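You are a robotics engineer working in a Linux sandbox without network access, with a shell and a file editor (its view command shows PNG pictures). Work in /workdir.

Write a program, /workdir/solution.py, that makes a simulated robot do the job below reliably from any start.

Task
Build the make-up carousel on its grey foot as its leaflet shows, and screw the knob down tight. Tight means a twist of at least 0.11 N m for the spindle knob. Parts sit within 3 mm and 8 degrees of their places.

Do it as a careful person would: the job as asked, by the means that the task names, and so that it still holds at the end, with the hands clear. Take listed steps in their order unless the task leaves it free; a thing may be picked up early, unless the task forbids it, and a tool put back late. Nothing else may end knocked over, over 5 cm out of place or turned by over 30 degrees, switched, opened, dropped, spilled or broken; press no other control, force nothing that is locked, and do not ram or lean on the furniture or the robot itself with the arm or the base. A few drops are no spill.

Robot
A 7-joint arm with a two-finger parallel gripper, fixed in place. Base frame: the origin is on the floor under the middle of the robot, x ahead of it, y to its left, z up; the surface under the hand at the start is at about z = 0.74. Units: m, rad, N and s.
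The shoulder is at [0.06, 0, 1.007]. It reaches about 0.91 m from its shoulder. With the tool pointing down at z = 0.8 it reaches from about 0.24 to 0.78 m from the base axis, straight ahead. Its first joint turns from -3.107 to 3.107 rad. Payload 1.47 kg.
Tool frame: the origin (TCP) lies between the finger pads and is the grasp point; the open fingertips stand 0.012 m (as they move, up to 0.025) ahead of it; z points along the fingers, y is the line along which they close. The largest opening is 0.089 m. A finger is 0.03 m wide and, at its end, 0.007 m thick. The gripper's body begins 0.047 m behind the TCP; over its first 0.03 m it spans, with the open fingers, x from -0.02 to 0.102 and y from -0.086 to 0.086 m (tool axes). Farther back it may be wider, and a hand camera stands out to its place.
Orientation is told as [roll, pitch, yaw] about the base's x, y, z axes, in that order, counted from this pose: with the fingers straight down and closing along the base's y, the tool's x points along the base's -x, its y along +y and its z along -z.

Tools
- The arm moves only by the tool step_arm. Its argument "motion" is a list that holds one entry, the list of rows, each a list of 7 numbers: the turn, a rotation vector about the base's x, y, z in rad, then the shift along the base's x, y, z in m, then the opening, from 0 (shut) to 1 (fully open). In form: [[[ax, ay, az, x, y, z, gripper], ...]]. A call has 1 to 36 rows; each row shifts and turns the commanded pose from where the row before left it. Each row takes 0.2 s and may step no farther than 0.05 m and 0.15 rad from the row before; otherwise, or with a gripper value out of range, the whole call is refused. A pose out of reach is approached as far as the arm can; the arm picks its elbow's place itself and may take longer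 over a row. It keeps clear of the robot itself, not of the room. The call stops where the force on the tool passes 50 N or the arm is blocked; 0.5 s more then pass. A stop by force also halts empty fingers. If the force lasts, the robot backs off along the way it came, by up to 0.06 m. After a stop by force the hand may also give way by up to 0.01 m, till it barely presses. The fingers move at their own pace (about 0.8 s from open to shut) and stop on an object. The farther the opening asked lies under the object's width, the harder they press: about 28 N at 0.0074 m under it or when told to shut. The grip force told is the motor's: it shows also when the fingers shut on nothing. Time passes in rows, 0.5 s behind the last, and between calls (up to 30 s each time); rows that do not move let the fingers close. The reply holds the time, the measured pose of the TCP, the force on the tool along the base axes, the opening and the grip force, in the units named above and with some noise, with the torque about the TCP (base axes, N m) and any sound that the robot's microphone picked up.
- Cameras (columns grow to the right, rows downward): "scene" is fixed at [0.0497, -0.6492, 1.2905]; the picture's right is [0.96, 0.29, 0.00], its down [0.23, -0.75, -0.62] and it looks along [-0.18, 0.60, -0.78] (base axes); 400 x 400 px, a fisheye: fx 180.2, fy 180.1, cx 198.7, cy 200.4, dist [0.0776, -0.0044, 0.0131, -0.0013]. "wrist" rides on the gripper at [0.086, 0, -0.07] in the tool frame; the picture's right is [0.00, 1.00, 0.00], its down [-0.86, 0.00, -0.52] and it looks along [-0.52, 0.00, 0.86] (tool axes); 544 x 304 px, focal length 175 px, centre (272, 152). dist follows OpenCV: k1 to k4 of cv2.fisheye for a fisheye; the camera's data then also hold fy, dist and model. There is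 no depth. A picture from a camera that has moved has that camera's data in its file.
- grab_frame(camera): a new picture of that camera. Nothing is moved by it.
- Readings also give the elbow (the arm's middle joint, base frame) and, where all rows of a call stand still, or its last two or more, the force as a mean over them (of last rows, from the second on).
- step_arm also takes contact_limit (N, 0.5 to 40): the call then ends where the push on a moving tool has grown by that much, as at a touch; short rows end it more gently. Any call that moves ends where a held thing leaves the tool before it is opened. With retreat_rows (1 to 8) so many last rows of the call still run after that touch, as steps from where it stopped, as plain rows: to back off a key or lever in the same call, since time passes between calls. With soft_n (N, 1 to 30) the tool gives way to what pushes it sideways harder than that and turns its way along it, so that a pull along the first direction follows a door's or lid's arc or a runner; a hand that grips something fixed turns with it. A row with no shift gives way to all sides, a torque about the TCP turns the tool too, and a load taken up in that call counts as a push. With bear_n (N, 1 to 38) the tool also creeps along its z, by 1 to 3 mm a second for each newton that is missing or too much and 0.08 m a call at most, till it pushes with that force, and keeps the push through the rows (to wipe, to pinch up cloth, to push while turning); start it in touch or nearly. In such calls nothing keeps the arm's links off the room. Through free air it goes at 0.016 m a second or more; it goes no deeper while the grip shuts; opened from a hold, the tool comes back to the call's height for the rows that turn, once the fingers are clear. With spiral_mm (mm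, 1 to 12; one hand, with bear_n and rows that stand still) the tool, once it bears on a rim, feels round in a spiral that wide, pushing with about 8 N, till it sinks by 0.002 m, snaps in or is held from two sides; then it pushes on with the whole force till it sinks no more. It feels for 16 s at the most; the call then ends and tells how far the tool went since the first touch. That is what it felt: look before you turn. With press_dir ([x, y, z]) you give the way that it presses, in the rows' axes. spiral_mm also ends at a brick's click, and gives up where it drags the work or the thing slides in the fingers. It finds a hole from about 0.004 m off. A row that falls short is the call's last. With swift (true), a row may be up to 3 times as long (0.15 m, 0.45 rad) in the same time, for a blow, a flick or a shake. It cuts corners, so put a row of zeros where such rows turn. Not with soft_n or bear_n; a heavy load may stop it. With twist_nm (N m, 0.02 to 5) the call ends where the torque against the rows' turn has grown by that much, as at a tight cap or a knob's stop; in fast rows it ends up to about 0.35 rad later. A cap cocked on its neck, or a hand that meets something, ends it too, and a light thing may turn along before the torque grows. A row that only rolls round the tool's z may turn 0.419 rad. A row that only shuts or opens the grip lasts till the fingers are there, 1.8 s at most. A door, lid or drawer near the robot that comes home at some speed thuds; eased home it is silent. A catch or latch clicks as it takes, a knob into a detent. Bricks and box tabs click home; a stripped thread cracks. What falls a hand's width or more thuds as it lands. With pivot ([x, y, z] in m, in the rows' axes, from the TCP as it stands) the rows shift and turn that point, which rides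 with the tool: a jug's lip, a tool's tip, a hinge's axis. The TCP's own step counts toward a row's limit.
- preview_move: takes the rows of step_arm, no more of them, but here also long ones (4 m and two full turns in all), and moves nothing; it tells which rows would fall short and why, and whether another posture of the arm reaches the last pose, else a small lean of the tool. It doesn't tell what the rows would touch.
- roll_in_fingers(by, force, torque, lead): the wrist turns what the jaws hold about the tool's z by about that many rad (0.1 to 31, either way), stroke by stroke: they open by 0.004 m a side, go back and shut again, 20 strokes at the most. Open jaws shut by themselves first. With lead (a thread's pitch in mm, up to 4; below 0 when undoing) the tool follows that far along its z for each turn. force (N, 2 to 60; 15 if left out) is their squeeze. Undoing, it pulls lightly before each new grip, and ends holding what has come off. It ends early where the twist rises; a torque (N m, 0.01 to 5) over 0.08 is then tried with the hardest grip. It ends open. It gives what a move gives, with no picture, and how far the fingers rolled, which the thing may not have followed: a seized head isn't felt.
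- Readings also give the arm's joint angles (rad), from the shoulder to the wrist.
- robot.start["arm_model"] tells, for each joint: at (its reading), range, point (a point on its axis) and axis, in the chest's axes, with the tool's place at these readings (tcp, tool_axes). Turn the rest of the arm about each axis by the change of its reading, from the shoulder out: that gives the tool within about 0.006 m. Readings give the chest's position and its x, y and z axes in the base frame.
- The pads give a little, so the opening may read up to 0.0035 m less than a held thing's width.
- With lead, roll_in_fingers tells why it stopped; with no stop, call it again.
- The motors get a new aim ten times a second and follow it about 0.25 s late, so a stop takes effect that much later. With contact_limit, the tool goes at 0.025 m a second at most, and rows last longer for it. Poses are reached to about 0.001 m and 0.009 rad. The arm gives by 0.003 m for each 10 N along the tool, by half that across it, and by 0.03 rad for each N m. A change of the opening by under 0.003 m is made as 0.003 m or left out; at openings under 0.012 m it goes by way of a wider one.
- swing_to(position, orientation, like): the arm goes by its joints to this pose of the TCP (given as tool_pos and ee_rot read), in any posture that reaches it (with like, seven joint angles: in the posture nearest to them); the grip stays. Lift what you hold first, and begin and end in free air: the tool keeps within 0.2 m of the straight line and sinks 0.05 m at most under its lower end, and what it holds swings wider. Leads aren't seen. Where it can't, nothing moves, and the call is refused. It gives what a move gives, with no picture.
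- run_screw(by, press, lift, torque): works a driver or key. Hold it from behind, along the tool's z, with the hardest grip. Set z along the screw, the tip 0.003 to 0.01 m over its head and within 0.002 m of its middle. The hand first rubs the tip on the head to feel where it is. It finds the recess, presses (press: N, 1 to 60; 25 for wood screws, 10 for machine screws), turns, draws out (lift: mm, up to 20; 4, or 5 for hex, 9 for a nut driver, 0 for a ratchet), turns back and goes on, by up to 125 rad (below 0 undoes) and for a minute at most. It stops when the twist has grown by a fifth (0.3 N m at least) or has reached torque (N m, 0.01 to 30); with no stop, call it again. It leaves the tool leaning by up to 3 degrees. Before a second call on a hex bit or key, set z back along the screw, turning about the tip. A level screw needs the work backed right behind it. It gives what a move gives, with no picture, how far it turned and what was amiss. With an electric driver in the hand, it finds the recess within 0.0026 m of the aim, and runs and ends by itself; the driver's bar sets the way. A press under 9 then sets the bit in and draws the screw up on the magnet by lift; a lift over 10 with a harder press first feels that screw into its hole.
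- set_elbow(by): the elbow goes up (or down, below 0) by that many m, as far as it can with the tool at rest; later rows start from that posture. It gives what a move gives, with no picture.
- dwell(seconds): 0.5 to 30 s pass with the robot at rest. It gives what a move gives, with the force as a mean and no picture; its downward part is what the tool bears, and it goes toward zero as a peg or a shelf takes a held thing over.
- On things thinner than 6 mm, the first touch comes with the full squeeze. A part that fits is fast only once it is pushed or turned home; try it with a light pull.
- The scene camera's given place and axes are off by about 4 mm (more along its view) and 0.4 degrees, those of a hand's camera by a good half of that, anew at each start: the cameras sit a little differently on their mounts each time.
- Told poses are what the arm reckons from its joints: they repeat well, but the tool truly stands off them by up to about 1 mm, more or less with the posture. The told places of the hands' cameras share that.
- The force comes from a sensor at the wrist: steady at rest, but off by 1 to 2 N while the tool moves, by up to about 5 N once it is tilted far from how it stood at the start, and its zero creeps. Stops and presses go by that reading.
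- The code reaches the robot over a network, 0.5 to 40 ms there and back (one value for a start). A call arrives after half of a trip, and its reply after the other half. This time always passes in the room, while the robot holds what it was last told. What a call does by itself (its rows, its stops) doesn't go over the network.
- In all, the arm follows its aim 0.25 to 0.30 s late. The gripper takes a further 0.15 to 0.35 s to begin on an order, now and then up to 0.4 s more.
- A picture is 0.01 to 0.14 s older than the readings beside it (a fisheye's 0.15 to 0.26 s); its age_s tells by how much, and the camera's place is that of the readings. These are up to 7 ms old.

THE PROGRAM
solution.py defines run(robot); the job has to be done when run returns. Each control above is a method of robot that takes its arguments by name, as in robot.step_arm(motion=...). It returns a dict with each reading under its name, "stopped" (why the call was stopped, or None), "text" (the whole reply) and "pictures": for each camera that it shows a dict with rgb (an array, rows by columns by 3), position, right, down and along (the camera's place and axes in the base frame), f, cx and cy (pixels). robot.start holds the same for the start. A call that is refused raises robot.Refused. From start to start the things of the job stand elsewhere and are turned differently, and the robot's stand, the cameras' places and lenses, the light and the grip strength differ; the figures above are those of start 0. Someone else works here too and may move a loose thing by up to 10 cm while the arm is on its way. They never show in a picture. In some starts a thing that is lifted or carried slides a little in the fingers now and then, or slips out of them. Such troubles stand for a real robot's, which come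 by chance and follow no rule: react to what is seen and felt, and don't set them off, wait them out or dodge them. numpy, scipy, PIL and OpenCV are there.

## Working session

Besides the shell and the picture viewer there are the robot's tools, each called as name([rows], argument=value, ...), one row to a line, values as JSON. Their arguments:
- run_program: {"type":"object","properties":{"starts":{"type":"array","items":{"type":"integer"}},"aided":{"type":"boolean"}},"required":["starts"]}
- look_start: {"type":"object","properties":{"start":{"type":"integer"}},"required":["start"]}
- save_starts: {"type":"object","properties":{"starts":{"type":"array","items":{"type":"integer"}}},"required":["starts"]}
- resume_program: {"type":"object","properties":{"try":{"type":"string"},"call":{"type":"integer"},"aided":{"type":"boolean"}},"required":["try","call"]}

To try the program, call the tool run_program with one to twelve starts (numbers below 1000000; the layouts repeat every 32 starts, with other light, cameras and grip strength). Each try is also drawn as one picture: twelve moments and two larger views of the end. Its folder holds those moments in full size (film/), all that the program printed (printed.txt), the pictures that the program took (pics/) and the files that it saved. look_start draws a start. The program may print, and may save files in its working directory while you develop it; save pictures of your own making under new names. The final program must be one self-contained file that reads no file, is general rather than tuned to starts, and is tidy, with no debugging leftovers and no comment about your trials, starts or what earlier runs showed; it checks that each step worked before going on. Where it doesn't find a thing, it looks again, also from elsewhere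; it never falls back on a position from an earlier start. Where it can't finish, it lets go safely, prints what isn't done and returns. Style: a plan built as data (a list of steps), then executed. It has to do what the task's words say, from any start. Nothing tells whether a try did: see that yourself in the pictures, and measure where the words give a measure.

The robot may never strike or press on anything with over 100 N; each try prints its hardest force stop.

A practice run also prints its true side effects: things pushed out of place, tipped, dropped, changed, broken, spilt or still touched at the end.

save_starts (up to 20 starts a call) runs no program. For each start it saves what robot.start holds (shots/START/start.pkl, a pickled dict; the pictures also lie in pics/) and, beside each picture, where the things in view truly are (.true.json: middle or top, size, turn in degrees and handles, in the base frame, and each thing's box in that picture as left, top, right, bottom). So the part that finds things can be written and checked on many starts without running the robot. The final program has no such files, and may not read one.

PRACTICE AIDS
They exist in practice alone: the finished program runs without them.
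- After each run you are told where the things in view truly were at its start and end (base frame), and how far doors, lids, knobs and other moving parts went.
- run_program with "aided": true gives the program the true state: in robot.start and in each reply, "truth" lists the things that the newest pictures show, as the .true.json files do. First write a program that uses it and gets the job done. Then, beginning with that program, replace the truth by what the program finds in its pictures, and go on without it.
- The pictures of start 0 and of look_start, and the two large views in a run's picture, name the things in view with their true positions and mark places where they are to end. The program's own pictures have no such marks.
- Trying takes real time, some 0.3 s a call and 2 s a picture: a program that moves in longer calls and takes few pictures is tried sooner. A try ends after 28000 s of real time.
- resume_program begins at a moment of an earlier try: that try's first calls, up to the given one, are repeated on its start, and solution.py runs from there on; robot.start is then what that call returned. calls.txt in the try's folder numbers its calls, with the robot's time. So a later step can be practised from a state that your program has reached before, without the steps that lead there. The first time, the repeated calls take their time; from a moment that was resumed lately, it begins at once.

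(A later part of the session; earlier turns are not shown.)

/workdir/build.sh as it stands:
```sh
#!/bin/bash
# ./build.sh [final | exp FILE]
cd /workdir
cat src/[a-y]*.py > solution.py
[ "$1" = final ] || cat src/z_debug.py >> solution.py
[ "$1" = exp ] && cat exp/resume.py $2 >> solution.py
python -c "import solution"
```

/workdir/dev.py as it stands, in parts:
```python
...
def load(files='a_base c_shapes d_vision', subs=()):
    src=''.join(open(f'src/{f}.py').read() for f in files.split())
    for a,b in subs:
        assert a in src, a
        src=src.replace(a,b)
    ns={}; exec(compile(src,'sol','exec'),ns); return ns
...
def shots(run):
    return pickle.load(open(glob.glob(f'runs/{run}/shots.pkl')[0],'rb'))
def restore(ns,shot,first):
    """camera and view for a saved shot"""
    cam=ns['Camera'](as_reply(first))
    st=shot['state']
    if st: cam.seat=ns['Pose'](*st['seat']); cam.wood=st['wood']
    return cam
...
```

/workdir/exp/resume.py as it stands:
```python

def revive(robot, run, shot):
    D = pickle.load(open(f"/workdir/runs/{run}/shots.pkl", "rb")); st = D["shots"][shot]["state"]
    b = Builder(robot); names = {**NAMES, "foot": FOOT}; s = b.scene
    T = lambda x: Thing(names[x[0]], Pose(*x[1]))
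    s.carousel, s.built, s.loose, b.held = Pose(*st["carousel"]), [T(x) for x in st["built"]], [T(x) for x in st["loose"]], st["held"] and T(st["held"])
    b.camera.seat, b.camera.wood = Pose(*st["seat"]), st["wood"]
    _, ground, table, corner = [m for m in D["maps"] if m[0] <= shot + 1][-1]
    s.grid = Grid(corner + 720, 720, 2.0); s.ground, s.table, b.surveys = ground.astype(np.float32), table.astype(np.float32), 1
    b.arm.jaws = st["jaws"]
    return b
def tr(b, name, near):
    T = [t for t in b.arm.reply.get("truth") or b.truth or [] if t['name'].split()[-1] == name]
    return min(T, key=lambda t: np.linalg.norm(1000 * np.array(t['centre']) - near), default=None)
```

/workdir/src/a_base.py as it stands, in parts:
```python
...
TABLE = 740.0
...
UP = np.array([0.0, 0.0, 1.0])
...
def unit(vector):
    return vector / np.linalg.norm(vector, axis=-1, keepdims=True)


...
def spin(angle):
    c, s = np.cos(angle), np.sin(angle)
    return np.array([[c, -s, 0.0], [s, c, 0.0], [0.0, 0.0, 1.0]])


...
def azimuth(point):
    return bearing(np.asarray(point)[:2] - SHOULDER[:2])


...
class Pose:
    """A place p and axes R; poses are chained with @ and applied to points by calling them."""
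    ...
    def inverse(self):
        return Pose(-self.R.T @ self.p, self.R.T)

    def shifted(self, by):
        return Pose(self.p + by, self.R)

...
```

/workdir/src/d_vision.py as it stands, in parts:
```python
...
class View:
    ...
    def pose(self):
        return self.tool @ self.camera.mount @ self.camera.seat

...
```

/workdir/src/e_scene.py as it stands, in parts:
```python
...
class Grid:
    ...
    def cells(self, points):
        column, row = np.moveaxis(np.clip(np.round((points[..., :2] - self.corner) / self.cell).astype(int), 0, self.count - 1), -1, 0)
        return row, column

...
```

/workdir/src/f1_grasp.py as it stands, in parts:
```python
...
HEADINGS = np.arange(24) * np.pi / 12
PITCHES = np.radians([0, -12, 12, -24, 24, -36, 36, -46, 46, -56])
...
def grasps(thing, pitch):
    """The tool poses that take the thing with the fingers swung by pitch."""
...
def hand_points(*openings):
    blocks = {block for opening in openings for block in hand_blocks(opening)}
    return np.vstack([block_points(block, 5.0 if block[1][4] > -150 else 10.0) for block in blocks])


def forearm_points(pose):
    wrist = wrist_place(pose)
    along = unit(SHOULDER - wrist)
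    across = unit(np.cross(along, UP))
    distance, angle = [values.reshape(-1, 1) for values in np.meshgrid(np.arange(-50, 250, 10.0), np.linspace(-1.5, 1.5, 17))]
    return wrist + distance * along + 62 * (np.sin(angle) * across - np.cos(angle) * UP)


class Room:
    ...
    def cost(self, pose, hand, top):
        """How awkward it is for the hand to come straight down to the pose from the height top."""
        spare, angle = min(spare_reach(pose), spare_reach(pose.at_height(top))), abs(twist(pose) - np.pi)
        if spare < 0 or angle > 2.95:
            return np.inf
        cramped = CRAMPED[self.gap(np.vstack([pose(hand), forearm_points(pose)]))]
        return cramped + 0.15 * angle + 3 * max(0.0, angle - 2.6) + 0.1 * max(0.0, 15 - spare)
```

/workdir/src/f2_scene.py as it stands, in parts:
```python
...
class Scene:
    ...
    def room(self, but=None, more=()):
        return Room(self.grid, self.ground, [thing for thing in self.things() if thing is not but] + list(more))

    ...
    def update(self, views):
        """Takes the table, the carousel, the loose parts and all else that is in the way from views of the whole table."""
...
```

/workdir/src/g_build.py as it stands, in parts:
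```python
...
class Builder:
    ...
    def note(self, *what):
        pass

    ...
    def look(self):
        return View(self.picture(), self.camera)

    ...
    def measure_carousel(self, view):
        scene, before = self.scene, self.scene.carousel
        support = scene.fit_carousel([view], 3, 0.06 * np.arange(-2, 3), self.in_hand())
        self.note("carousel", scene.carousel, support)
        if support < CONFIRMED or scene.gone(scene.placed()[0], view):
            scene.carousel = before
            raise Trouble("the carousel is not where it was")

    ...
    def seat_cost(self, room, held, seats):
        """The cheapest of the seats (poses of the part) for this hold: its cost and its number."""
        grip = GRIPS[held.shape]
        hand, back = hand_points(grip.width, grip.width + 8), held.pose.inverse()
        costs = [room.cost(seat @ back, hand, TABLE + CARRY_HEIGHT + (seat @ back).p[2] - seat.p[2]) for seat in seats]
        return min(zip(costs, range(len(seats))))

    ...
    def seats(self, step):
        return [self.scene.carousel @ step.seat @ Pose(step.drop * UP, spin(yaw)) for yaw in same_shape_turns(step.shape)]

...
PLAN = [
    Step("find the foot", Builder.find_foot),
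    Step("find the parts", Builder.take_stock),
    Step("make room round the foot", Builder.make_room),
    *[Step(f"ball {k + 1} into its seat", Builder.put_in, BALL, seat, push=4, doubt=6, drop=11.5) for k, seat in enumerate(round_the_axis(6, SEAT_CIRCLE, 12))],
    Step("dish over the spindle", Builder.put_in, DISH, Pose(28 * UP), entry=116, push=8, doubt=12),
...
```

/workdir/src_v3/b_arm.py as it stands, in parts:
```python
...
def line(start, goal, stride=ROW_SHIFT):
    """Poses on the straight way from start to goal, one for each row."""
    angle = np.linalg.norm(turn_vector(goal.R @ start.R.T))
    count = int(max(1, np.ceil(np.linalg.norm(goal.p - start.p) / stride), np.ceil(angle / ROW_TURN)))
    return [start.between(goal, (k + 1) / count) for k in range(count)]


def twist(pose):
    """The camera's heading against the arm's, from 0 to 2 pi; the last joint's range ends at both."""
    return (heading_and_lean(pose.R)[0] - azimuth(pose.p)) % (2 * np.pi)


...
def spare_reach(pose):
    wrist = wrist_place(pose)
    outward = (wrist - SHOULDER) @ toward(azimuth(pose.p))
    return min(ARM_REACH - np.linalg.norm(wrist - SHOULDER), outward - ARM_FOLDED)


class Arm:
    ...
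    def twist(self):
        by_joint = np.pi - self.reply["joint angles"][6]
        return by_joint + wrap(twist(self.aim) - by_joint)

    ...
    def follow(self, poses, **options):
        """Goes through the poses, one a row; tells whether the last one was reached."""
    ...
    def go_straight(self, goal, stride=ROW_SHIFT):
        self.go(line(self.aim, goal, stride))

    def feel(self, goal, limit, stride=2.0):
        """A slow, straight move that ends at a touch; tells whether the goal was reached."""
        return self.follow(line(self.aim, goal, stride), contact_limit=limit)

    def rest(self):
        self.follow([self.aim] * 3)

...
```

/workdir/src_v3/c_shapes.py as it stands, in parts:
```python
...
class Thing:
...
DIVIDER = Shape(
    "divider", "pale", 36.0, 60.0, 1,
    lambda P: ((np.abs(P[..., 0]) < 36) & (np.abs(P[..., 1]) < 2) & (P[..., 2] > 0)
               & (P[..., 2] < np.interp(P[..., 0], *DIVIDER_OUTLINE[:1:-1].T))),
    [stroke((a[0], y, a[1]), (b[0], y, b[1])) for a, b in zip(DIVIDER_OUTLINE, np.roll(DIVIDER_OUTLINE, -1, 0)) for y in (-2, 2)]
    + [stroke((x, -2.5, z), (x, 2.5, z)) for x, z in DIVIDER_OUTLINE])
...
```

View /workdir/v/a.png

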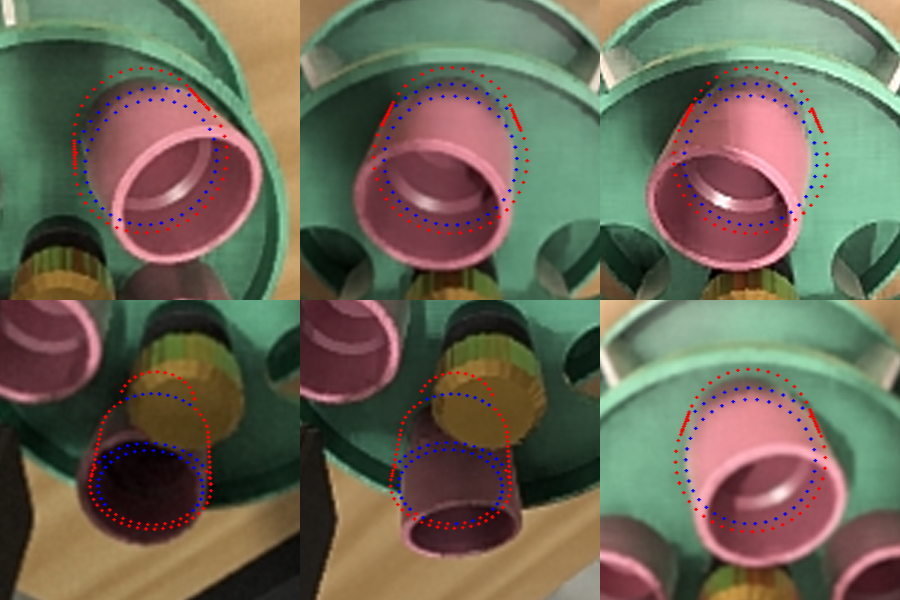

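```bash
cd /workdir && grep -A12 "STEP cup 1" runs/031_start4/log.txt | cut -c1-150; cat > exp/cup3.py <<'E'
def _run(robot):
    b = revive(robot, "031_start4", SHOT); s, arm = b.scene, b.arm
    step = PLAN[-4]; cost, index = b.seat_cost(s.room(), b.held, b.seats(step))
    seat = step.seat @ Pose(R=spin(HEADINGS[index]))
    def tool(h, out=0, ac=0):
        rad = unit((s.carousel @ seat).p - s.carousel.p.copy() + [0, 0, -101.5]); 
        return (s.carousel @ seat @ Pose([0, 0, h]) @ b.held.pose.inverse()).shifted(out * rad + ac * np.cross(UP, rad))
    rad = unit(((s.carousel @ seat).p - s.carousel.p) * [1, 1, 0]); F = np.c_[rad, np.cross(UP, rad), UP]
    for out, ac in ((0, 0), (0.7, 0), (-0.7, 0), (1.4, 0), (-1.4, 0), (0, 1.2)):
        arm.go_straight(tool(24, out, ac), 8.0); arm.go_straight(tool(21, out, ac), 8.0); arm.rest(); f0, t0 = arm.force, np.array(arm.reply["torque"])
        b.note("--", out, ac)
        for h in (18, 16.5, 15, 13.5, 12, 10, 8, 5, 2):
            arm.follow(line(arm.aim, tool(h, out, ac), 0.8) + [tool(h, out, ac)] * 3); 
            f = arm.force - f0
            b.note(h, ((arm.pose.p - tool(0).p) @ F).round(1), (f @ F).round(1), ((np.array(arm.reply["torque"]) - t0) @ F).round(2))
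            if f[2] > 5: break
        b.look(); t = tr(b, "cup", (s.carousel @ seat).p); b.note("tilt", t["tilt"], tr(b, "deck", s.carousel.p)["yaw"])
        if t["tilt"] > 2: break
E
K=$(grep -A12 "STEP cup 1" runs/031_start4/log.txt | grep " hold " | tail -1 | sed 's/.*#\([0-9]*\) .*/\1/'); sed -i "s/SHOT)/$K)/" exp/cup3.py; ./build.sh exp exp/cup3.py
```

```text
[966 #100 c521] STEP cup 1 into its hole
[973 #101 c525] sight cup [ 319.72 -430.96  740.  ] r[0.0, -0.0, -0.002] 0.64 | err [-0.3 -1.   0.5] yaw 0 tilt 0
[975 #102 c527] sight cup [ 319.61 -430.97  740.  ] r[-0.0, -0.0, -0.001] 0.53 | err [-0.4 -1.   0.5] yaw 0 tilt 0
[981 #103 c531] gripped cup [-0.27  0.05 49.6 ] r[2.719, -1.568, -0.001] 0.40 | err [-0.7 -0.6 -0.5] yaw 0 tilt 0
[983 #103 c532] seat cost 0.13
[990 #104 c536] hold cup [-0.27  0.05 49.6 ] r[2.719, -1.568, -0.001] -0.50 0.43 0.43 | err [-0.2 -0.7  0.3] yaw 0 tilt 0
[990 #104 c536] carousel [ 376.37 -174.24  740.  ] r[0.0, -0.0, -0.354] 0.46 | err [ 0.4 -1.2  0.5] yaw -0 tilt 0
[995 #105 c539] hold cup [-0.27  0.05 49.6 ] r[2.719, -1.568, -0.001] -0.50 0.38 0.38 | err [-0.1 -0.7 -0.2] yaw 0 tilt 0
[1000 #105 c542]   level 15.50 True 15.40 [0.01 0.   0.04] [-0.04, 0.04, 0.0]
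[1000 #105 c542] lowered 15.40
[1008 #106 c548] carousel [ 376.11 -174.03  740.  ] r[0.0, -0.0, -0.352] 0.52 | err [ 0.1 -1.   0.5] yaw -0 tilt 0
[1008 #106 c548] seated cup [-0.3  -0.23  0.76] r[-0.001, 0.008, -0.003] 0.76 0.50 0.54 0.54 | err [ 0.  -0.6 -0. ] yaw 0 tilt 0
[1008 #106 c548] STEP cup 2 into its hole
```

resume_program(try="031_start4", call=539, aided=true)

```text
start 4: the program ran to its end; ended at 1111 s after 79 calls; force stops 0; side effects: cs cup2 is still touched; picture: runs/032_start4/film.png
truly, at the start (base frame, m): carousel foot middle [0.376, -0.174, 0.812], turned -84.0 degrees; turntable dish middle [0.31, 0.05, 0.752], turned 18.0 degrees; grooved column middle [0.388, -0.436, 0.785], turned -118.0 degrees; dish divider middle [0.545, -0.303, 0.775], turned 180.0 degrees; dish divider middle [0.545, -0.343, 0.775], turned 180.0 degrees; dish divider middle [0.544, -0.383, 0.775], turned 180.0 degrees; dish divider middle [0.544, -0.423, 0.775], turned 180.0 degrees; cup deck middle [0.521, 0.042, 0.748], turned 99.0 degrees; brush cup middle [0.565, -0.196, 0.762], turned 5.0 degrees; brush cup middle [0.31, -0.629, 0.762], turned 35.0 degrees; brush cup middle [0.32, -0.43, 0.762], turned 14.0 degrees; brush cup middle [0.454, -0.537, 0.762], turned 111.0 degrees; spindle collar middle [0.325, -0.521, 0.745], turned -122.0 degrees; spindle knob middle [0.336, -0.311, 0.753], turned -44.0 degrees; ball block middle [0.26, -0.37, 0.746], turned -90.0 degrees
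truly, at the end (base frame, m): carousel foot middle [0.376, -0.173, 0.812], turned -83.0 degrees; turntable dish middle [0.376, -0.172, 0.78], turned -4.0 degrees; grooved column middle [0.376, -0.173, 0.817], turned -110.0 degrees; dish divider middle [0.391, -0.13, 0.802], turned 71.0 degrees; dish divider middle [0.333, -0.157, 0.802], turned 161.0 degrees; dish divider middle [0.418, -0.188, 0.802], turned -21.0 degrees; cup deck middle [0.376, -0.173, 0.865], turned 69.0 degrees; brush cup middle [0.565, -0.196, 0.762], turned 5.0 degrees; brush cup middle [0.31, -0.629, 0.762], turned 35.0 degrees; brush cup middle [0.416, -0.154, 0.866], turned 98.0 degrees; brush cup middle [0.454, -0.537, 0.762], turned 111.0 degrees; spindle collar middle [0.376, -0.173, 0.868], turned -103.0 degrees; spindle knob middle [0.376, -0.173, 0.888], turned -12.0 degrees; divider block middle [0.542, -0.365, 0.748], turned -87.0 degrees; ball block middle [0.26, -0.37, 0.746], turned -90.0 degrees; carousel leaflet middle [0.757, -0.198, 0.873], turned -80.0 degrees
truly, parts that move: light switch rocker turns from -7 (shut) to 7 (open) degrees: 7 at the start, 7 to 7 on the way, 7 at the end
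```

```bash
cd /workdir; cut -d']' -f2- runs/032_start4/log.txt | cut -c1-90
```

```text
 -- 0 0
 18 [ 0.4  0.2 17.9] [-0.   0.1 -0. ] [-0.02  0.03  0.  ]
 16.50 [ 0.6  0.  16.8] [ 0.   0.2 -0. ] [-0.04  0.02  0.01]
 15 [ 0.6  0.  15.7] [-0.1 -0.1 -0. ] [-0.01  0.    0.  ]
 13.50 [ 0.4 -0.  13.7] [-0.1  0.1  0.1] [-0.03  0.    0.  ]
 12 [ 0.6  0.  12.7] [-0.1  0.1  0. ] [-0.02 -0.01  0.01]
 10 [ 0.6  0.  10.7] [-0.1  0.1  0. ] [-0.02  0.02  0.  ]
 8 [0.5 0.  8.5] [-0.2  0.   0.1] [-0.    0.01  0.  ]
 5 [ 0.3 -0.1  5.5] [-0.2  0.1  0.2] [-0.03 -0.02  0.  ]
 2 [ 0.4 -0.3  2.6] [-0.1  0.1  0.1] [-0.03  0.    0.  ]
 tilt 0 70.00
 -- 0.70 0
 18 [ 0.8  0.2 18.4] [-0.1  0.1  0. ] [-0.04  0.01  0.  ]
 16.50 [ 0.9  0.2 17.7] [-0.1  0.1  0.1] [-0.04 -0.    0.01]
 15 [ 0.9  0.2 15.5] [-0.4  0.   0.2] [-0.02  0.02  0.  ]
 13.50 [ 0.9  0.2 14.2] [-0.1  0.1  0.2] [-0.04  0.02 -0.01]
 12 [ 1.   0.  13.3] [-0.1  0.2  0.3] [-0.06 -0.01  0.  ]
 10 [ 1.   0.1 11.3] [-0.   0.2  0.2] [-0.02  0.01 -0.01]
 8 [ 1.1 -0.   8.8] [-0.1  0.1  0.2] [-0.01  0.02 -0.01]
 5 [ 1.1 -0.2  5.8] [-0.3 -0.   0.3] [-0.   -0.03 -0.01]
 2 [ 1.1 -0.3  2.8] [-0.2 -0.1  0.2] [-0.    0.02 -0.01]
 tilt 0 68.00
 -- -0.70 0
 18 [-0.6 -0.1 17.5] [0.1 0.1 0.2] [0.02 0.01 0.01]
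 16.50 [-0.6 -0.1 16.8] [0.  0.1 0. ] [ 0.02 -0.02  0.  ]
 15 [-0.4 -0.3 15.5] [ 0.1 -0.   0.2] [0.   0.01 0.  ]
 13.50 [-0.5 -0.1 13.8] [ 0.  -0.   0.1] [ 0.03 -0.03  0.01]
 12 [-0.3 -0.2 12.5] [-0.1  0.   0.2] [ 0.   -0.02  0.  ]
 10 [-0.5  0.2 10.3] [-0.   0.1  0. ] [-0.01 -0.    0.01]
 8 [-0.6 -0.   8.6] [-0.1  0.1 -0. ] [ 0.   -0.02  0.01]
 5 [-0.3 -0.2  5.5] [-0.   0.1  0. ] [ 0.01 -0.04  0.  ]
 2 [-0.6 -0.1  2.3] [-0.2 -0.   0.1] [ 0.01 -0.02  0.  ]
 tilt 0 69.00
 -- 1.40 0
 18 [ 1.7 -0.1 17.9] [-0.   0.1 -0.1] [0.   0.03 0.  ]
 16.50 [ 1.8  0.  16.9] [ 0.   0.1 -0.1] [0.   0.01 0.  ]
 15 [ 1.6 -0.3 15.1] [-0.5  0.   0.4] [0.   0.01 0.  ]
 13.50 [ 1.6 -0.  14. ] [-0.4  0.1  0.2] [-0.    0.04  0.  ]
 12 [ 1.7 -0.3 11.9] [-0.1 -0.1  0.1] [0.03 0.01 0.  ]
 10 [ 1.7 -0.3 10. ] [0.  0.1 0. ] [-0.02  0.01  0.01]
 8 [1.4 0.6 8.1] [-0.1  0.1  0. ] [-0.04 -0.01 -0.01]
 5 [1.6 0.4 5.8] [-0. -0. -0.] [-0.01 -0.    0.  ]
 2 [1.7 0.3 2.7] [ 0.1 -0.  -0.1] [ 0.02  0.02 -0.01]
 tilt 0 69.00
 -- -1.40 0
 18 [-1.2 -0.2 18.2] [-0.1  0.   0.1] [-0.01 -0.04  0.  ]
 16.50 [-1.  -0.3 16. ] [-0.1 -0.1  0.2] [ 0.02 -0.06  0.  ]
 15 [-1.1 -0.  15.2] [-0.   0.1  0.1] [ 0.   -0.04  0.  ]
 13.50 [-1.1 -0.3 14.1] [-0.1  0.1  0.1] [-0.01 -0.02  0.  ]
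 12 [-1.1 -0.2 12.2] [-0.1  0.1  0.1] [-0.03 -0.04  0.  ]
 10 [-1.2 -0.3 10.2] [-0.1  0.1  0.1] [-0.01 -0.02  0.  ]
 8 [-1.1 -0.3  8.2] [-0.1 -0.   0.1] [ 0.01 -0.04  0.  ]
 5 [-1.  -0.5  5.1] [-0.1  0.1  0.3] [-0.04 -0.05  0.  ]
 2 [-1.1 -0.4  2.2] [-0.   0.   0.2] [-0.02 -0.04  0.  ]
 tilt 1 68.00
 -- 0 1.20
 18 [ 0.2  1.1 18. ] [0.1 0.2 0.1] [-0.03  0.    0.  ]
 16.50 [ 0.3  1.2 16.9] [-0.   0.1  0.1] [-0.04  0.02  0.  ]
 15 [ 0.2  1.3 14.7] [-0.   0.   0.1] [0.   0.01 0.  ]
 13.50 [ 0.2  1.3 13.6] [0.  0.2 0.1] [-0.04  0.02  0.  ]
 12 [ 0.2  1.3 12.4] [0.  0.2 0.3] [-0.02 -0.    0.  ]
 10 [ 0.2  1.5 10.5] [0.  0.1 0.2] [-0.04  0.03 -0.01]
 8 [0.4 1.3 8.2] [0.  0.2 0.1] [-0.01  0.02  0.01]
 5 [0.4 1.2 5.3] [-0.   0.   0.2] [-0.03  0.    0.  ]
 2 [0.6 1.2 2.3] [0.  0.1 0.2] [-0.01  0.04  0.  ]
 tilt 0 69.00
cpu 0
```

```bash
cd /workdir && cat > exp/cup4.py <<'E'
def _run(robot):
    run_, shot, k = ARGS
    b = revive(robot, run_, shot); s, arm = b.scene, b.arm
    step = PLAN[-4 + k]; cost, index = b.seat_cost(s.room(), b.held, b.seats(step))
    seat = step.seat @ Pose(R=spin(HEADINGS[index])); rng = np.random.default_rng(1)
    rad = unit(((s.carousel @ seat).p - s.carousel.p) * [1, 1, 0]); F = np.c_[rad, np.cross(UP, rad), UP]
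    for trial in range(24):
        off = rng.normal(0, 0.7, 2); yaw = rng.uniform(-0.15, 0.15); given = np.zeros(3); stride = (1.0, 2.0)[trial % 2]
        def tool(h): return (s.carousel @ seat @ Pose([0, 0, h], spin(yaw)) @ b.held.pose.inverse()).shifted(F[:, :2] @ off + given)
        arm.go_straight(tool(26), 8.0); arm.go_straight(tool(24), 8.0); arm.rest(); f0, t0 = arm.force, np.array(arm.reply["torque"])
        out = []
        for catch in range(4):
            ok = arm.feel(tool(3), 2.5, stride); arm.rest(); f = arm.force - f0
            if ok: break
            out.append(f"{arm.pose.p[2] - tool(0).p[2]:.1f} f{(f @ F).round(1)} t{((np.array(arm.reply['torque']) - t0) @ F).round(2)[:2]}")
            given += np.clip(0.5 * f, -0.6, 0.6) * [1, 1, 0]
        tilt = None
        if out or trial % 6 == 5: b.look(); tilt = tr(b, "cup", (s.carousel @ seat).p)["tilt"]
        b.note(off.round(1), stride, ok, tilt, *out)
        arm.follow(line(arm.aim, tool(26), 3.0))
        if trial % 3 == 2: b.measure_carousel(b.look()) if False else None
        if (tilt or 0) > 3: break
E
cat > mk.sh <<'E'
#!/bin/bash
# mk.sh EXP RUN "STEP text" PATTERN EXTRA : builds an experiment that resumes at the last PATTERN line within that step
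cd /workdir
L=$(awk -v s="STEP $3" 'index($0,s){f=1;next} f&&/ STEP /{exit} f' runs/$2/log.txt | grep -- "$4" | tail -1)
K=$(echo "$L" | sed 's/^[^#]*#\([0-9]*\) .*/\1/'); C=$(echo "$L" | sed 's/^[^c]*c\([0-9]*\)\].*/\1/')
(echo "ARGS = ('$2', $K, $5)"; cat exp/$1.py) > /tmp/e.py; ./build.sh exp /tmp/e.py; echo "$2 call $C shot $K"
E
chmod +x mk.sh; ./mk.sh cup4 031_start2 "cup 1" " hold " 0
```

```text
031_start2 call 568 shot 109
```

resume_program(try="031_start2", call=568, aided=true)

```text
start 2: the program ran to its end; ended at 1040 s after 6 calls; force stops 0; side effects: cs cup3 is still touched; picture: runs/033_start2/film.png
truly, at the start (base frame, m): carousel foot middle [0.521, 0.416, 0.812], turned -86.0 degrees; turntable dish middle [0.414, 0.611, 0.752], turned -93.0 degrees; grooved column middle [0.47, 0.104, 0.785], turned -179.0 degrees; dish divider middle [0.615, 0.295, 0.775], turned 174.0 degrees; dish divider middle [0.611, 0.255, 0.775], turned 174.0 degrees; dish divider middle [0.606, 0.215, 0.775], turned 174.0 degrees; dish divider middle [0.602, 0.175, 0.775], turned 174.0 degrees; cup deck middle [0.641, 0.607, 0.748], turned -178.0 degrees; brush cup middle [0.535, 0.038, 0.762], turned -159.0 degrees; brush cup middle [0.721, 0.085, 0.762], turned -66.0 degrees; brush cup middle [0.45, 0.291, 0.762], turned -66.0 degrees; brush cup middle [0.423, 0.174, 0.762], turned -159.0 degrees; bearing ball middle [0.524, 0.145, 0.748], turned -48.0 degrees; bearing ball middle [0.506, 0.253, 0.748], turned -23.0 degrees; bearing ball middle [0.411, 0.227, 0.748], turned -41.0 degrees; bearing ball middle [0.35, 0.043, 0.748], turned 90.0 degrees
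truly, at the end (base frame, m): turntable dish middle [0.522, 0.416, 0.78], turned -90.0 degrees; dish divider middle [0.547, 0.455, 0.802], turned 56.0 degrees; dish divider middle [0.496, 0.379, 0.802], turned -125.0 degrees; dish divider middle [0.56, 0.391, 0.802], turned -34.0 degrees; cup deck middle [0.522, 0.417, 0.865], turned 148.0 degrees; brush cup middle [0.535, 0.038, 0.762], turned -159.0 degrees; brush cup middle [0.721, 0.085, 0.762], turned -66.0 degrees; brush cup middle [0.45, 0.291, 0.762], turned -66.0 degrees; brush cup middle [0.565, 0.426, 0.866], turned 177.0 degrees; spindle collar middle [0.521, 0.417, 0.868], turned 141.0 degrees; spindle knob middle [0.521, 0.417, 0.888], turned -69.0 degrees; divider block middle [0.608, 0.235, 0.748], turned -96.0 degrees; carousel leaflet middle [0.848, 0.357, 0.873], turned -94.0 degrees; ball block middle [0.36, 0.23, 0.746], turned -90.0 degrees
nt is ambiguous. Use a.any() or a.all()
```

```bash
cd /workdir && cut -d']' -f2- runs/033_start2/log.txt | cut -c1-200;  ./mk.sh cup4 031_start8 "cup 4" " hold " 3
```

```text
Traceback (most recent call last):
  File "solution.py", line 1607, in run
    try: _run(_Counting(robot))
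         ~~~~^^^^^^^^^^^^^^^^^^
  File "solution.py", line 1644, in _run
    b.note(off.round(1), stride, ok, tilt, *out)
    ~~~~~~^^^^^^^^^^^^^^^^^^^^^^^^^^^^^^^^^^^^^^
  File "solution.py", line 1557, in _note
 == "sight": extra = _truth(b, what[1].shape, what[1].pose)
       ^^^^^^^^^^^^^^^^^^
ValueError: The truth value of an array with more than one element is ambiguous. Use a.any() or a.all()
cpu 0
031_start8 call 688 shot 138
```

```bash
cd /workdir && sed -i 's/b.note(off.round(1), stride/b.note("T", off.round(1), stride/' exp/cup4.py; ./mk.sh cup4 031_start2 "cup 1" " hold " 0
```

```text
031_start2 call 568 shot 109
```

resume_program(try="031_start2", call=568, aided=true)

```text
start 2: the program ran to its end; ended at 1309 s after 183 calls; force stops 0; side effects: cs cup3 is still touched; picture: runs/034_start2/film.png
truly, at the start (base frame, m): carousel foot middle [0.521, 0.416, 0.812], turned -86.0 degrees; turntable dish middle [0.414, 0.611, 0.752], turned -93.0 degrees; grooved column middle [0.47, 0.104, 0.785], turned -179.0 degrees; dish divider middle [0.615, 0.295, 0.775], turned 174.0 degrees; dish divider middle [0.611, 0.255, 0.775], turned 174.0 degrees; dish divider middle [0.606, 0.215, 0.775], turned 174.0 degrees; dish divider middle [0.602, 0.175, 0.775], turned 174.0 degrees; cup deck middle [0.641, 0.607, 0.748], turned -178.0 degrees; brush cup middle [0.535, 0.038, 0.762], turned -159.0 degrees; brush cup middle [0.721, 0.085, 0.762], turned -66.0 degrees; brush cup middle [0.45, 0.291, 0.762], turned -66.0 degrees; brush cup middle [0.423, 0.174, 0.762], turned -159.0 degrees; bearing ball middle [0.524, 0.145, 0.748], turned -48.0 degrees; bearing ball middle [0.506, 0.253, 0.748], turned -23.0 degrees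; bearing ball middle [0.411, 0.227, 0.748], turned -41.0 degrees; bearing ball middle [0.35, 0.043, 0.748], turned 90.0 degrees
truly, at the end (base frame, m): turntable dish middle [0.521, 0.416, 0.78], turned -90.0 degrees; grooved column middle [0.521, 0.416, 0.817], turned -123.0 degrees; dish divider middle [0.546, 0.455, 0.802], turned 56.0 degrees; dish divider middle [0.495, 0.379, 0.802], turned -125.0 degrees; dish divider middle [0.559, 0.391, 0.802], turned -34.0 degrees; cup deck middle [0.521, 0.416, 0.865], turned 147.0 degrees; brush cup middle [0.535, 0.038, 0.762], turned -159.0 degrees; brush cup middle [0.721, 0.085, 0.762], turned -66.0 degrees; brush cup middle [0.45, 0.291, 0.762], turned -66.0 degrees; brush cup middle [0.564, 0.425, 0.89], turned -173.0 degrees; spindle knob middle [0.521, 0.417, 0.888], turned -69.0 degrees; divider block middle [0.608, 0.235, 0.748], turned -96.0 degrees; carousel leaflet middle [0.848, 0.357, 0.873], turned -94.0 degrees; ball block middle [0.36, 0.23, 0.746], turned -90.0 degrees
```

```bash
cd /workdir && cut -d']' -f2- runs/034_start2/log.txt | cut -c1-200;  ./mk.sh cup4 031_start8 "cup 4" " hold " 3
```

```text
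 T [0.2 0.6] 1.00 True None
 T [-0.9  0.6] 2.00 False 0 14.8 f[0.1 0.2 1.5] t[-0.04  0.05] 14.7 f[0.2 0.4 1.4] t[-0.06  0.08] 14.7 f[0.2 0.3 1.5] t[-0.06  0.05] 14.7 f[0.1 0.4 1.2] t[-0.08  0.03]
 T [-0.4  0.4] 1.00 True None
 T [0.2 0. ] 2.00 True None
 T [-0.5 -0.1] 1.00 True None
 T [0.4 0. ] 2.00 False 0 12.0 f[ 0.  -0.   1.2] t[0.02 0.03] 11.9 f[-0.2  0.   1.5] t[0.02 0.01] 11.9 f[-0.1  0.1  1.4] t[0.   0.02] 11.9 f[-0.1  0.2  1.5] t[-0.01  0.02]
 T [-0.5 -0.2] 1.00 True None
 T [-0.2  0.9] 2.00 True None
 T [-1.9 -1.3] 1.00 False 0 14.9 f[0.1 0.4 1.1] t[-0.03  0.02] 14.6 f[0.1 0.3 1.4] t[-0.05  0.05] 14.7 f[0.1 0.2 1.3] t[-0.04  0.04] 14.6 f[0.2 0.1 1.3] t[-0.03  0.04]
 T [-0.3  0.1] 2.00 True None
 T [-0.1  1.5] 1.00 True None
 T [-0.3  1.4] 2.00 True 0
 T [ 0.5 -0.4] 1.00 False 0 12.3 f[ 0.2 -0.   1.2] t[-0.02  0.04] 12.2 f[ 0.2 -0.   1.4] t[-0.04  0.02] 12.4 f[ 0.1 -0.1  1.4] t[-0.04 -0.02] 12.2 f[-0.2 -0.   1.5] t[-0.02 -0.05]
 T [0.1 0.1] 2.00 True None
 T [-0.5 -0.1] 1.00 True None
 T [-0.1  0.1] 2.00 True None
 T [-0.4  0.4] 1.00 True None
 T [ 0.2 -0.6] 2.00 True 0
 T [-0.4  0.6] 1.00 True None
 T [ 0.6 -0. ] 2.00 False 0 11.9 f[-0.1  0.   1.5] t[0.02 0.02] 11.9 f[0.  0.1 1.5] t[ 0.01 -0.  ] 11.7 f[-0.1  0.1  1.9] t[0. 0.] 11.9 f[-0.   0.2  1.6] t[-0.01 -0.02]
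 T [-0.2  0. ] 1.00 True None
 T [-0.7 -0.8] 2.00 True None
 T [-0.3  0.2] 1.00 True None
 T [-1.2  0.2] 2.00 True 0
cpu 1
031_start8 call 688 shot 138
```

resume_program(try="031_start8", call=688, aided=true)

```text
start 8: the program ran to its end; ended at 1485 s after 149 calls; force stops 0; side effects: none; picture: runs/035_start8/film.png
truly, at the start (base frame, m): carousel foot middle [0.283, 0.594, 0.812], turned -45.0 degrees; turntable dish middle [0.054, 0.667, 0.752], turned -45.0 degrees; grooved column middle [0.421, 0.67, 0.785], turned -45.0 degrees; dish divider middle [0.458, 0.531, 0.775], turned -131.0 degrees; dish divider middle [0.488, 0.505, 0.775], turned -131.0 degrees; dish divider middle [0.518, 0.479, 0.775], turned -131.0 degrees; dish divider middle [0.549, 0.453, 0.775], turned -131.0 degrees; cup deck middle [0.196, 0.8, 0.748], turned -46.0 degrees; brush cup middle [0.472, 0.291, 0.762], turned 65.0 degrees; brush cup middle [0.365, 0.405, 0.762], turned 180.0 degrees; brush cup middle [0.345, 0.486, 0.762], turned -6.0 degrees; brush cup middle [0.552, 0.36, 0.762], turned 47.0 degrees; bearing ball middle [0.217, 0.681, 0.748], turned 2.0 degrees; bearing ball middle [0.172, 0.624, 0.748], turned -9.0 degrees; bearing ball middle [0.134, 0.579, 0.748], turned -155.0 degrees; spindle collar middle [0.647, 0.443, 0.745], turned 2.0 degrees
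truly, at the end (base frame, m): carousel foot middle [0.284, 0.597, 0.812], turned -47.0 degrees; turntable dish middle [0.057, 0.667, 0.752], turned -45.0 degrees; grooved column middle [0.284, 0.596, 0.797], turned 27.0 degrees; dish divider middle [0.426, 0.537, 0.775], turned -133.0 degrees; dish divider middle [0.487, 0.481, 0.775], turned -133.0 degrees; cup deck middle [0.284, 0.596, 0.845], turned -64.0 degrees; brush cup middle [0.242, 0.611, 0.844], turned 33.0 degrees; brush cup middle [0.298, 0.638, 0.845], turned -165.0 degrees; brush cup middle [0.343, 0.49, 0.762], turned -8.0 degrees; brush cup middle [0.264, 0.557, 0.855], turned 73.0 degrees; bearing ball middle [0.317, 0.561, 0.76], turned 13.0 degrees; bearing ball middle [0.331, 0.608, 0.76], turned -111.0 degrees; spindle collar middle [0.284, 0.596, 0.848], turned 116.0 degrees; spindle knob middle [0.284, 0.597, 0.888], turned 17.0 degrees; divider block middle [0.443, 0.522, 0.748], turned -43.0 degrees; ball block middle [0.304, 0.346, 0.746], turned -45.0 degrees
```

```bash
cd /workdir && cut -d']' -f2- runs/035_start8/log.txt | cut -c1-200
```

```text
 T [0.2 0.6] 1.00 True None
 T [-0.9  0.6] 2.00 True None
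 T [-0.4  0.4] 1.00 True None
 T [0.2 0. ] 2.00 True None
 T [-0.5 -0.1] 1.00 True None
 T [0.4 0. ] 2.00 True 0
 T [-0.5 -0.2] 1.00 True None
 T [-0.2  0.9] 2.00 True None
 T [-1.9 -1.3] 1.00 True None
 T [-0.3  0.1] 2.00 True None
 T [-0.1  1.5] 1.00 True None
 T [-0.3  1.4] 2.00 True 0
 T [ 0.5 -0.4] 1.00 True None
 T [0.1 0.1] 2.00 True None
 T [-0.5 -0.1] 1.00 True None
 T [-0.1  0.1] 2.00 True None
 T [-0.4  0.4] 1.00 True None
 T [ 0.2 -0.6] 2.00 True 0
 T [-0.4  0.6] 1.00 True None
 T [ 0.6 -0. ] 2.00 True None
 T [-0.2  0. ] 1.00 True None
 T [-0.7 -0.8] 2.00 True None
 T [-0.3  0.2] 1.00 True None
 T [-1.2  0.2] 2.00 True 0
cpu 1
```

```bash
cd /workdir
cat >> dev.py <<'E'

class Fake:
    class Refused(Exception): pass
def offline(ns,run,k):
    """a Builder without robot, in the state of shot k"""
    D=shots(run); S=D['shots']; st=S[k]['state']; g=ns
    b=object.__new__(g['Builder']); b.scene=s=g['Scene'](); b.camera=restore(ns,S[k],S[0])
    names={x.name:x for x in [*g['KIT'],g['FOOT']]}; T=lambda x:g['Thing'](names[x[0]],g['Pose'](*x[1]))
    s.carousel,s.built,s.loose,b.held=g['Pose'](*st['carousel']),[T(x) for x in st['built']],[T(x) for x in st['loose']],st['held'] and T(st['held'])
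    _,ground,table,corner=[m for m in D['maps'] if m[0]<=k+1][-1]
    s.grid=g['Grid'](corner+720,720,2.0); s.ground,s.table=ground.astype(np.float32),table.astype(np.float32)
    return b,S
ALL='a_base b_arm c_shapes d_vision e_scene f1_grasp f2_scene g_build'
E
cat > t24.py <<'E'
import dev,numpy as np,sys,cv2
ns=dev.load(dev.ALL); globals().update({k:v for k,v in ns.items() if not k.startswith('__')})
np.set_printoptions(suppress=True,precision=1,linewidth=200)
for run,k,n in (('031_start7',83,2),('031_start9',63,1)):
    b,S=dev.offline(ns,run,k); s=b.scene; step=[x for x in PLAN if x.shape is DIVIDER][n]
    print(run,S[k]['tag'],len(s.built),'car yaw',np.degrees(s.carousel.yaw),'az',np.degrees(azimuth(s.carousel.p)))
    for t in s.loose:
        if t.shape is DIVIDER:
            room=s.room(t); hand=hand_points(4,18)
            for pitch in PITCHES[:3]:
                print(' ',t.pose.p,round(np.degrees(t.pose.yaw)),round(np.degrees(pitch)),[(round(room.cost(g,hand,g.p[2]+175),1),round(np.degrees(twist(g))),round(spare_reach(g)),round(b.seat_cost(s.room(),Thing(DIVIDER,g.inverse()@t.pose),b.seats(step))[0],1),round(np.degrees(twist(b.seats(step)[0]@t.pose.inverse()@g)))) for g in grasps(t,pitch)])
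E
python t24.py; grep -A14 "STEP divider 2" runs/031_start9/log.txt | cut -c1-160;  grep -A10 "STEP divider 3" runs/031_start7/log.txt | cut -c1-160
```

```text
031_start7 ['look', 'insert', 'put_in'] 10 car yaw 23.603294047397828 az 69.95181743721244
  [459.2 555.5 745. ] -85 0 [(inf, 221, 30, 1.1, 129), (inf, 41, 30, 1.3, 309)]
  [459.2 555.5 745. ] -85 -12 [(inf, 221, 71, 1.1, 129), (inf, 40, -14, inf, 310)]
  [459.2 555.5 745. ] -85 12 [(inf, 220, -14, inf, 130), (inf, 41, 71, 1.3, 309)]
  [457.5 574.7 745. ] 98 0 [(inf, 43, 16, 1.1, 129), (inf, 223, 16, 1.3, 309)]
  [457.5 574.7 745. ] 98 -12 [(inf, 43, -27, 1.1, 129), (inf, 223, 54, inf, 310)]
  [457.5 574.7 745. ] 98 12 [(inf, 43, 54, inf, 130), (inf, 223, -27, 1.3, 309)]
031_start9 ['look', 'insert', 'put_in'] 9 car yaw -14.277172516218661 az 71.80315368083842
  [544.7 583.7 745. ] -84 0 [(inf, 225, -44, inf, 4), (inf, 45, -44, inf, 184)]
  [544.7 583.7 745. ] -84 -12 [(inf, 226, -7, inf, 4), (inf, 45, -85, inf, 184)]
  [544.7 583.7 745. ] -84 12 [(inf, 225, -85, inf, 4), (inf, 46, -7, inf, 184)]
  [462.4 580.8 745. ] -89 0 [(inf, 216, 8, inf, 4), (inf, 36, 8, inf, 184)]
  [462.4 580.8 745. ] -89 -12 [(0.1, 216, 51, inf, 4), (inf, 35, -39, inf, 184)]
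  [462.4 580.8 745. ] -89 12 [(inf, 215, -39, inf, 4), (0.4, 36, 51, inf, 184)]
  [503.2 581.  745. ] -85 0 [(inf, 222, -16, inf, 4), (inf, 42, -16, inf, 184)]
  [503.2 581.  745. ] -85 -12 [(inf, 222, 23, inf, 4), (inf, 42, -59, inf, 184)]
  [503.2 581.  745. ] -85 12 [(inf, 222, -59, inf, 4), (inf, 42, 23, inf, 184)]
[466 #65 c308] STEP divider 2 into its groove
[473 #66 c312] sight divider [463.21 579.75 745.  ] r[0.0, 0.0, -1.53] 0.40 | err [-0.8 -0.3  0. ] yaw 0 tilt 0
[475 #67 c314] sight divider [463.3  579.87 745.  ] r[-0.0, 0.0, -1.528] 0.38 | err [-0.7 -0.1  0. ] yaw 0 tilt 0
[481 #68 c318] gripped divider [-9.75  0.09 62.05] r[-0.004, 2.928, -0.008] 0.34 | err [-0.5 -0.2 -0. ] yaw 0 tilt 0
[501 #68 c326] TROUBLE the hand cannot get at the divider || []
   refused swing_to [-0.2   0.28  1.07] it found no way there; nothing moved
[539 #79 c362] surveyed missing {} moved [] carousel [229.11 513.78 740.  ] r[-0.0, 0.0, -0.263]
[557 #80 c366] sight divider [503.33 581.93 745.  ] r[0.0, 0.0, -1.529] 0.34 | err [-0.7  0.9  0. ] yaw 0 tilt 0
[559 #81 c368] sight divider [503.02 581.33 745.  ] r[-0.0, 0.0, -1.531] 0.36 | err [-1.   0.3  0. ] yaw 0 tilt 0
[565 #82 c372] gripped divider [-19.87  -0.1   61.94] r[0.002, 2.728, 0.004] 0.25 | err [-1.   0.3  0. ] yaw 0 tilt 0
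[586 #82 c380] TROUBLE the hand cannot get at the divider || []
   refused swing_to [-0.12  0.33  1.07] it found no way there; nothing moved
[622 #93 c416] surveyed missing {} moved [] carousel [229.02 513.66 740.  ] r[0.0, 0.0, -0.263]
[622 #93 c416] TROUBLE the hand cannot get at the divider || []
   refused swing_to [-0.18  0.29  1.07] it found no way there; nothing moved
[612 #84 c390] STEP divider 3 into its groove
[612 #84 c390] TROUBLE the hand cannot get at the divider || []
   refused swing_to [-0.11  0.34  1.07] it found no way there; nothing moved
[652 #95 c426] surveyed missing {} moved [] carousel [217.54 431.54 740.  ] r[-0.0, -0.0, 0.41]
[652 #95 c426] TROUBLE the hand cannot get at the divider || []
   refused swing_to [-0.17  0.3   1.07] it found no way there; nothing moved
[697 #106 c461] surveyed missing {} moved [] carousel [217.59 431.58 740.  ] r[-0.0, -0.0, 0.408]
[697 #106 c461] TROUBLE the hand cannot get at the divider || []
   refused swing_to [-0.19  0.29  1.07] it found no way there; nothing moved
   refused swing_to [-0.01  0.37  1.07] it found no way there; nothing moved
[747 #117 c496] surveyed missing {} moved [] carousel [217.48 431.66 740.  ] r[0.0, -0.0, 0.407]
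```

```bash
cd /workdir && cat > t24.py <<'E'
import dev,numpy as np,sys,cv2
ns=dev.load(dev.ALL); globals().update({k:v for k,v in ns.items() if not k.startswith('__')})
np.set_printoptions(suppress=True,precision=1,linewidth=200)
b,S=dev.offline(ns,'031_start9',63); s=b.scene; step=[x for x in PLAN if x.shape is DIVIDER][1]
t=[t for t in s.loose if t.shape is DIVIDER][1]; room=s.room()
for pitch in PITCHES[:3]:
  for g in grasps(t,pitch):
    tool=b.seats(step)[0]@t.pose.inverse()@g; P=np.vstack([tool(hand_points(4,12)),forearm_points(tool)])
    bad=room.widened[0][room.grid.cells(P)]>=P[:,2]-TABLE
    print(round(np.degrees(twist(tool))),spare_reach(tool),bad.sum(),bad.any() and (tool.inverse()(P[bad]).mean(0),room.widened[0][room.grid.cells(P)][bad].max()))
print([ (j['range']) for j in __import__('pickle').load(open('shots/9/start.pkl','rb'))['arm_model']['joints']] if 1 else '')
g=np.clip(room.widened[0]*1.2,0,255).astype(np.uint8); im=cv2.applyColorMap(g,cv2.COLORMAP_JET); c=im.shape[0]//2
cv2.imwrite('v/a.png',np.hstack([cv2.resize(im[c-200:c+200,c-200:c+200][::-1],(456,456)),cv2.resize(S[12]['pic']['rgb'][...,::-1],(816,456))]))
E
python t24.py
```

```text
4 124.30581073108317 0 False
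184 124.30581073108317 150 (array([108.8, -10.1, -98.7]), np.float32(300.0))
4 66.89261541541464 0 False
184 179.06260683186855 2 (array([-16.7,  -6.8, -21.9]), np.float32(117.500015))
4 179.06260683186855 2 (array([ 16.7,   6.8, -21.9]), np.float32(117.500015))
184 66.89261541541464 682 (array([ 99.7,  -3. , -98.1]), np.float32(300.0))Traceback (most recent call last):
  File "/workdir/t24.py", line 11, in <module>
    print([ (j['range']) for j in __import__('pickle').load(open('shots/9/start.pkl','rb'))['arm_model']['joints']] if 1 else '')
                                  ~~~~~~~~~~~~~~~~~~~~~~~~~~~~~~~~~~~~~~~~~~~~~~~~~~~~~~~~~~~~~~~~~~~~~~^^^^^^^^^^
KeyError: 'joints'
```

View /workdir/v/a.png

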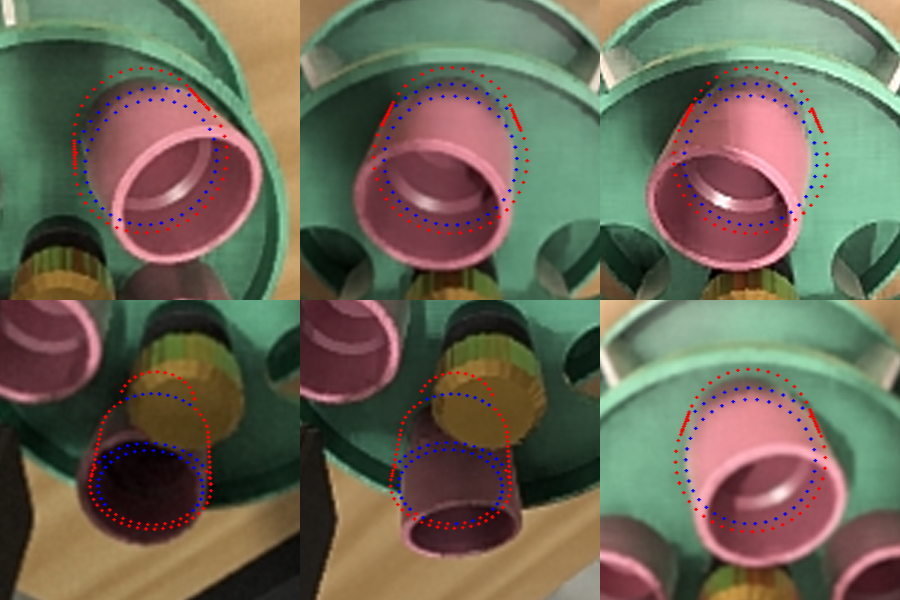

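```bash
cd /workdir && sed -i '/arm_model/d' t24.py && python t24.py >/dev/null; python -c "
import pickle; m=pickle.load(open('shots/9/start.pkl','rb'))['arm_model']; print([j['range'] for v in m.values() if isinstance(v,list) for j in v if isinstance(j,dict)] or str(m)[:900])"
```

```text
{'at': [1.47271, -0.81943, -0.87301, 2.18637, -0.59324, 1.56032, -2.34485], 'range': [[-3.05433, 3.05433], [-2.02458, 2.05949], [-3.05433, 3.05433], [-0.05236, 3.15905], [-3.05433, 3.05433], [-1.65806, 3.10669], [-3.05433, 3.05433]], 'point': [[0.06, 0.0, 0.0], [0.06, 0.0, 0.0], [0.039, -0.2131, 0.2], [0.0813, -0.1941, 0.2247], [0.3522, 0.021, 0.2852], [0.3522, 0.021, 0.2852], [0.4052, 0.0754, 0.1881]], 'axis': [[0.0, 0.0, 1.0], [-0.9952, 0.0978, 0.0], [-0.0715, -0.7273, 0.6826], [-0.5883, 0.5834, 0.5599], [0.6989, 0.7152, -0.0109], [-0.7152, 0.6989, 0.0011], [-0.001, 0.0005, -1.0]], 'slides': [False, False, False, False, False, False, False], 'tcp': [0.4051, 0.0755, 0.0383], 'tool_axes': [[-1.0, -0.0002, 0.001], [-0.0002, 1.0, 0.0005], [-0.001, 0.0005, -1.0]]}
```

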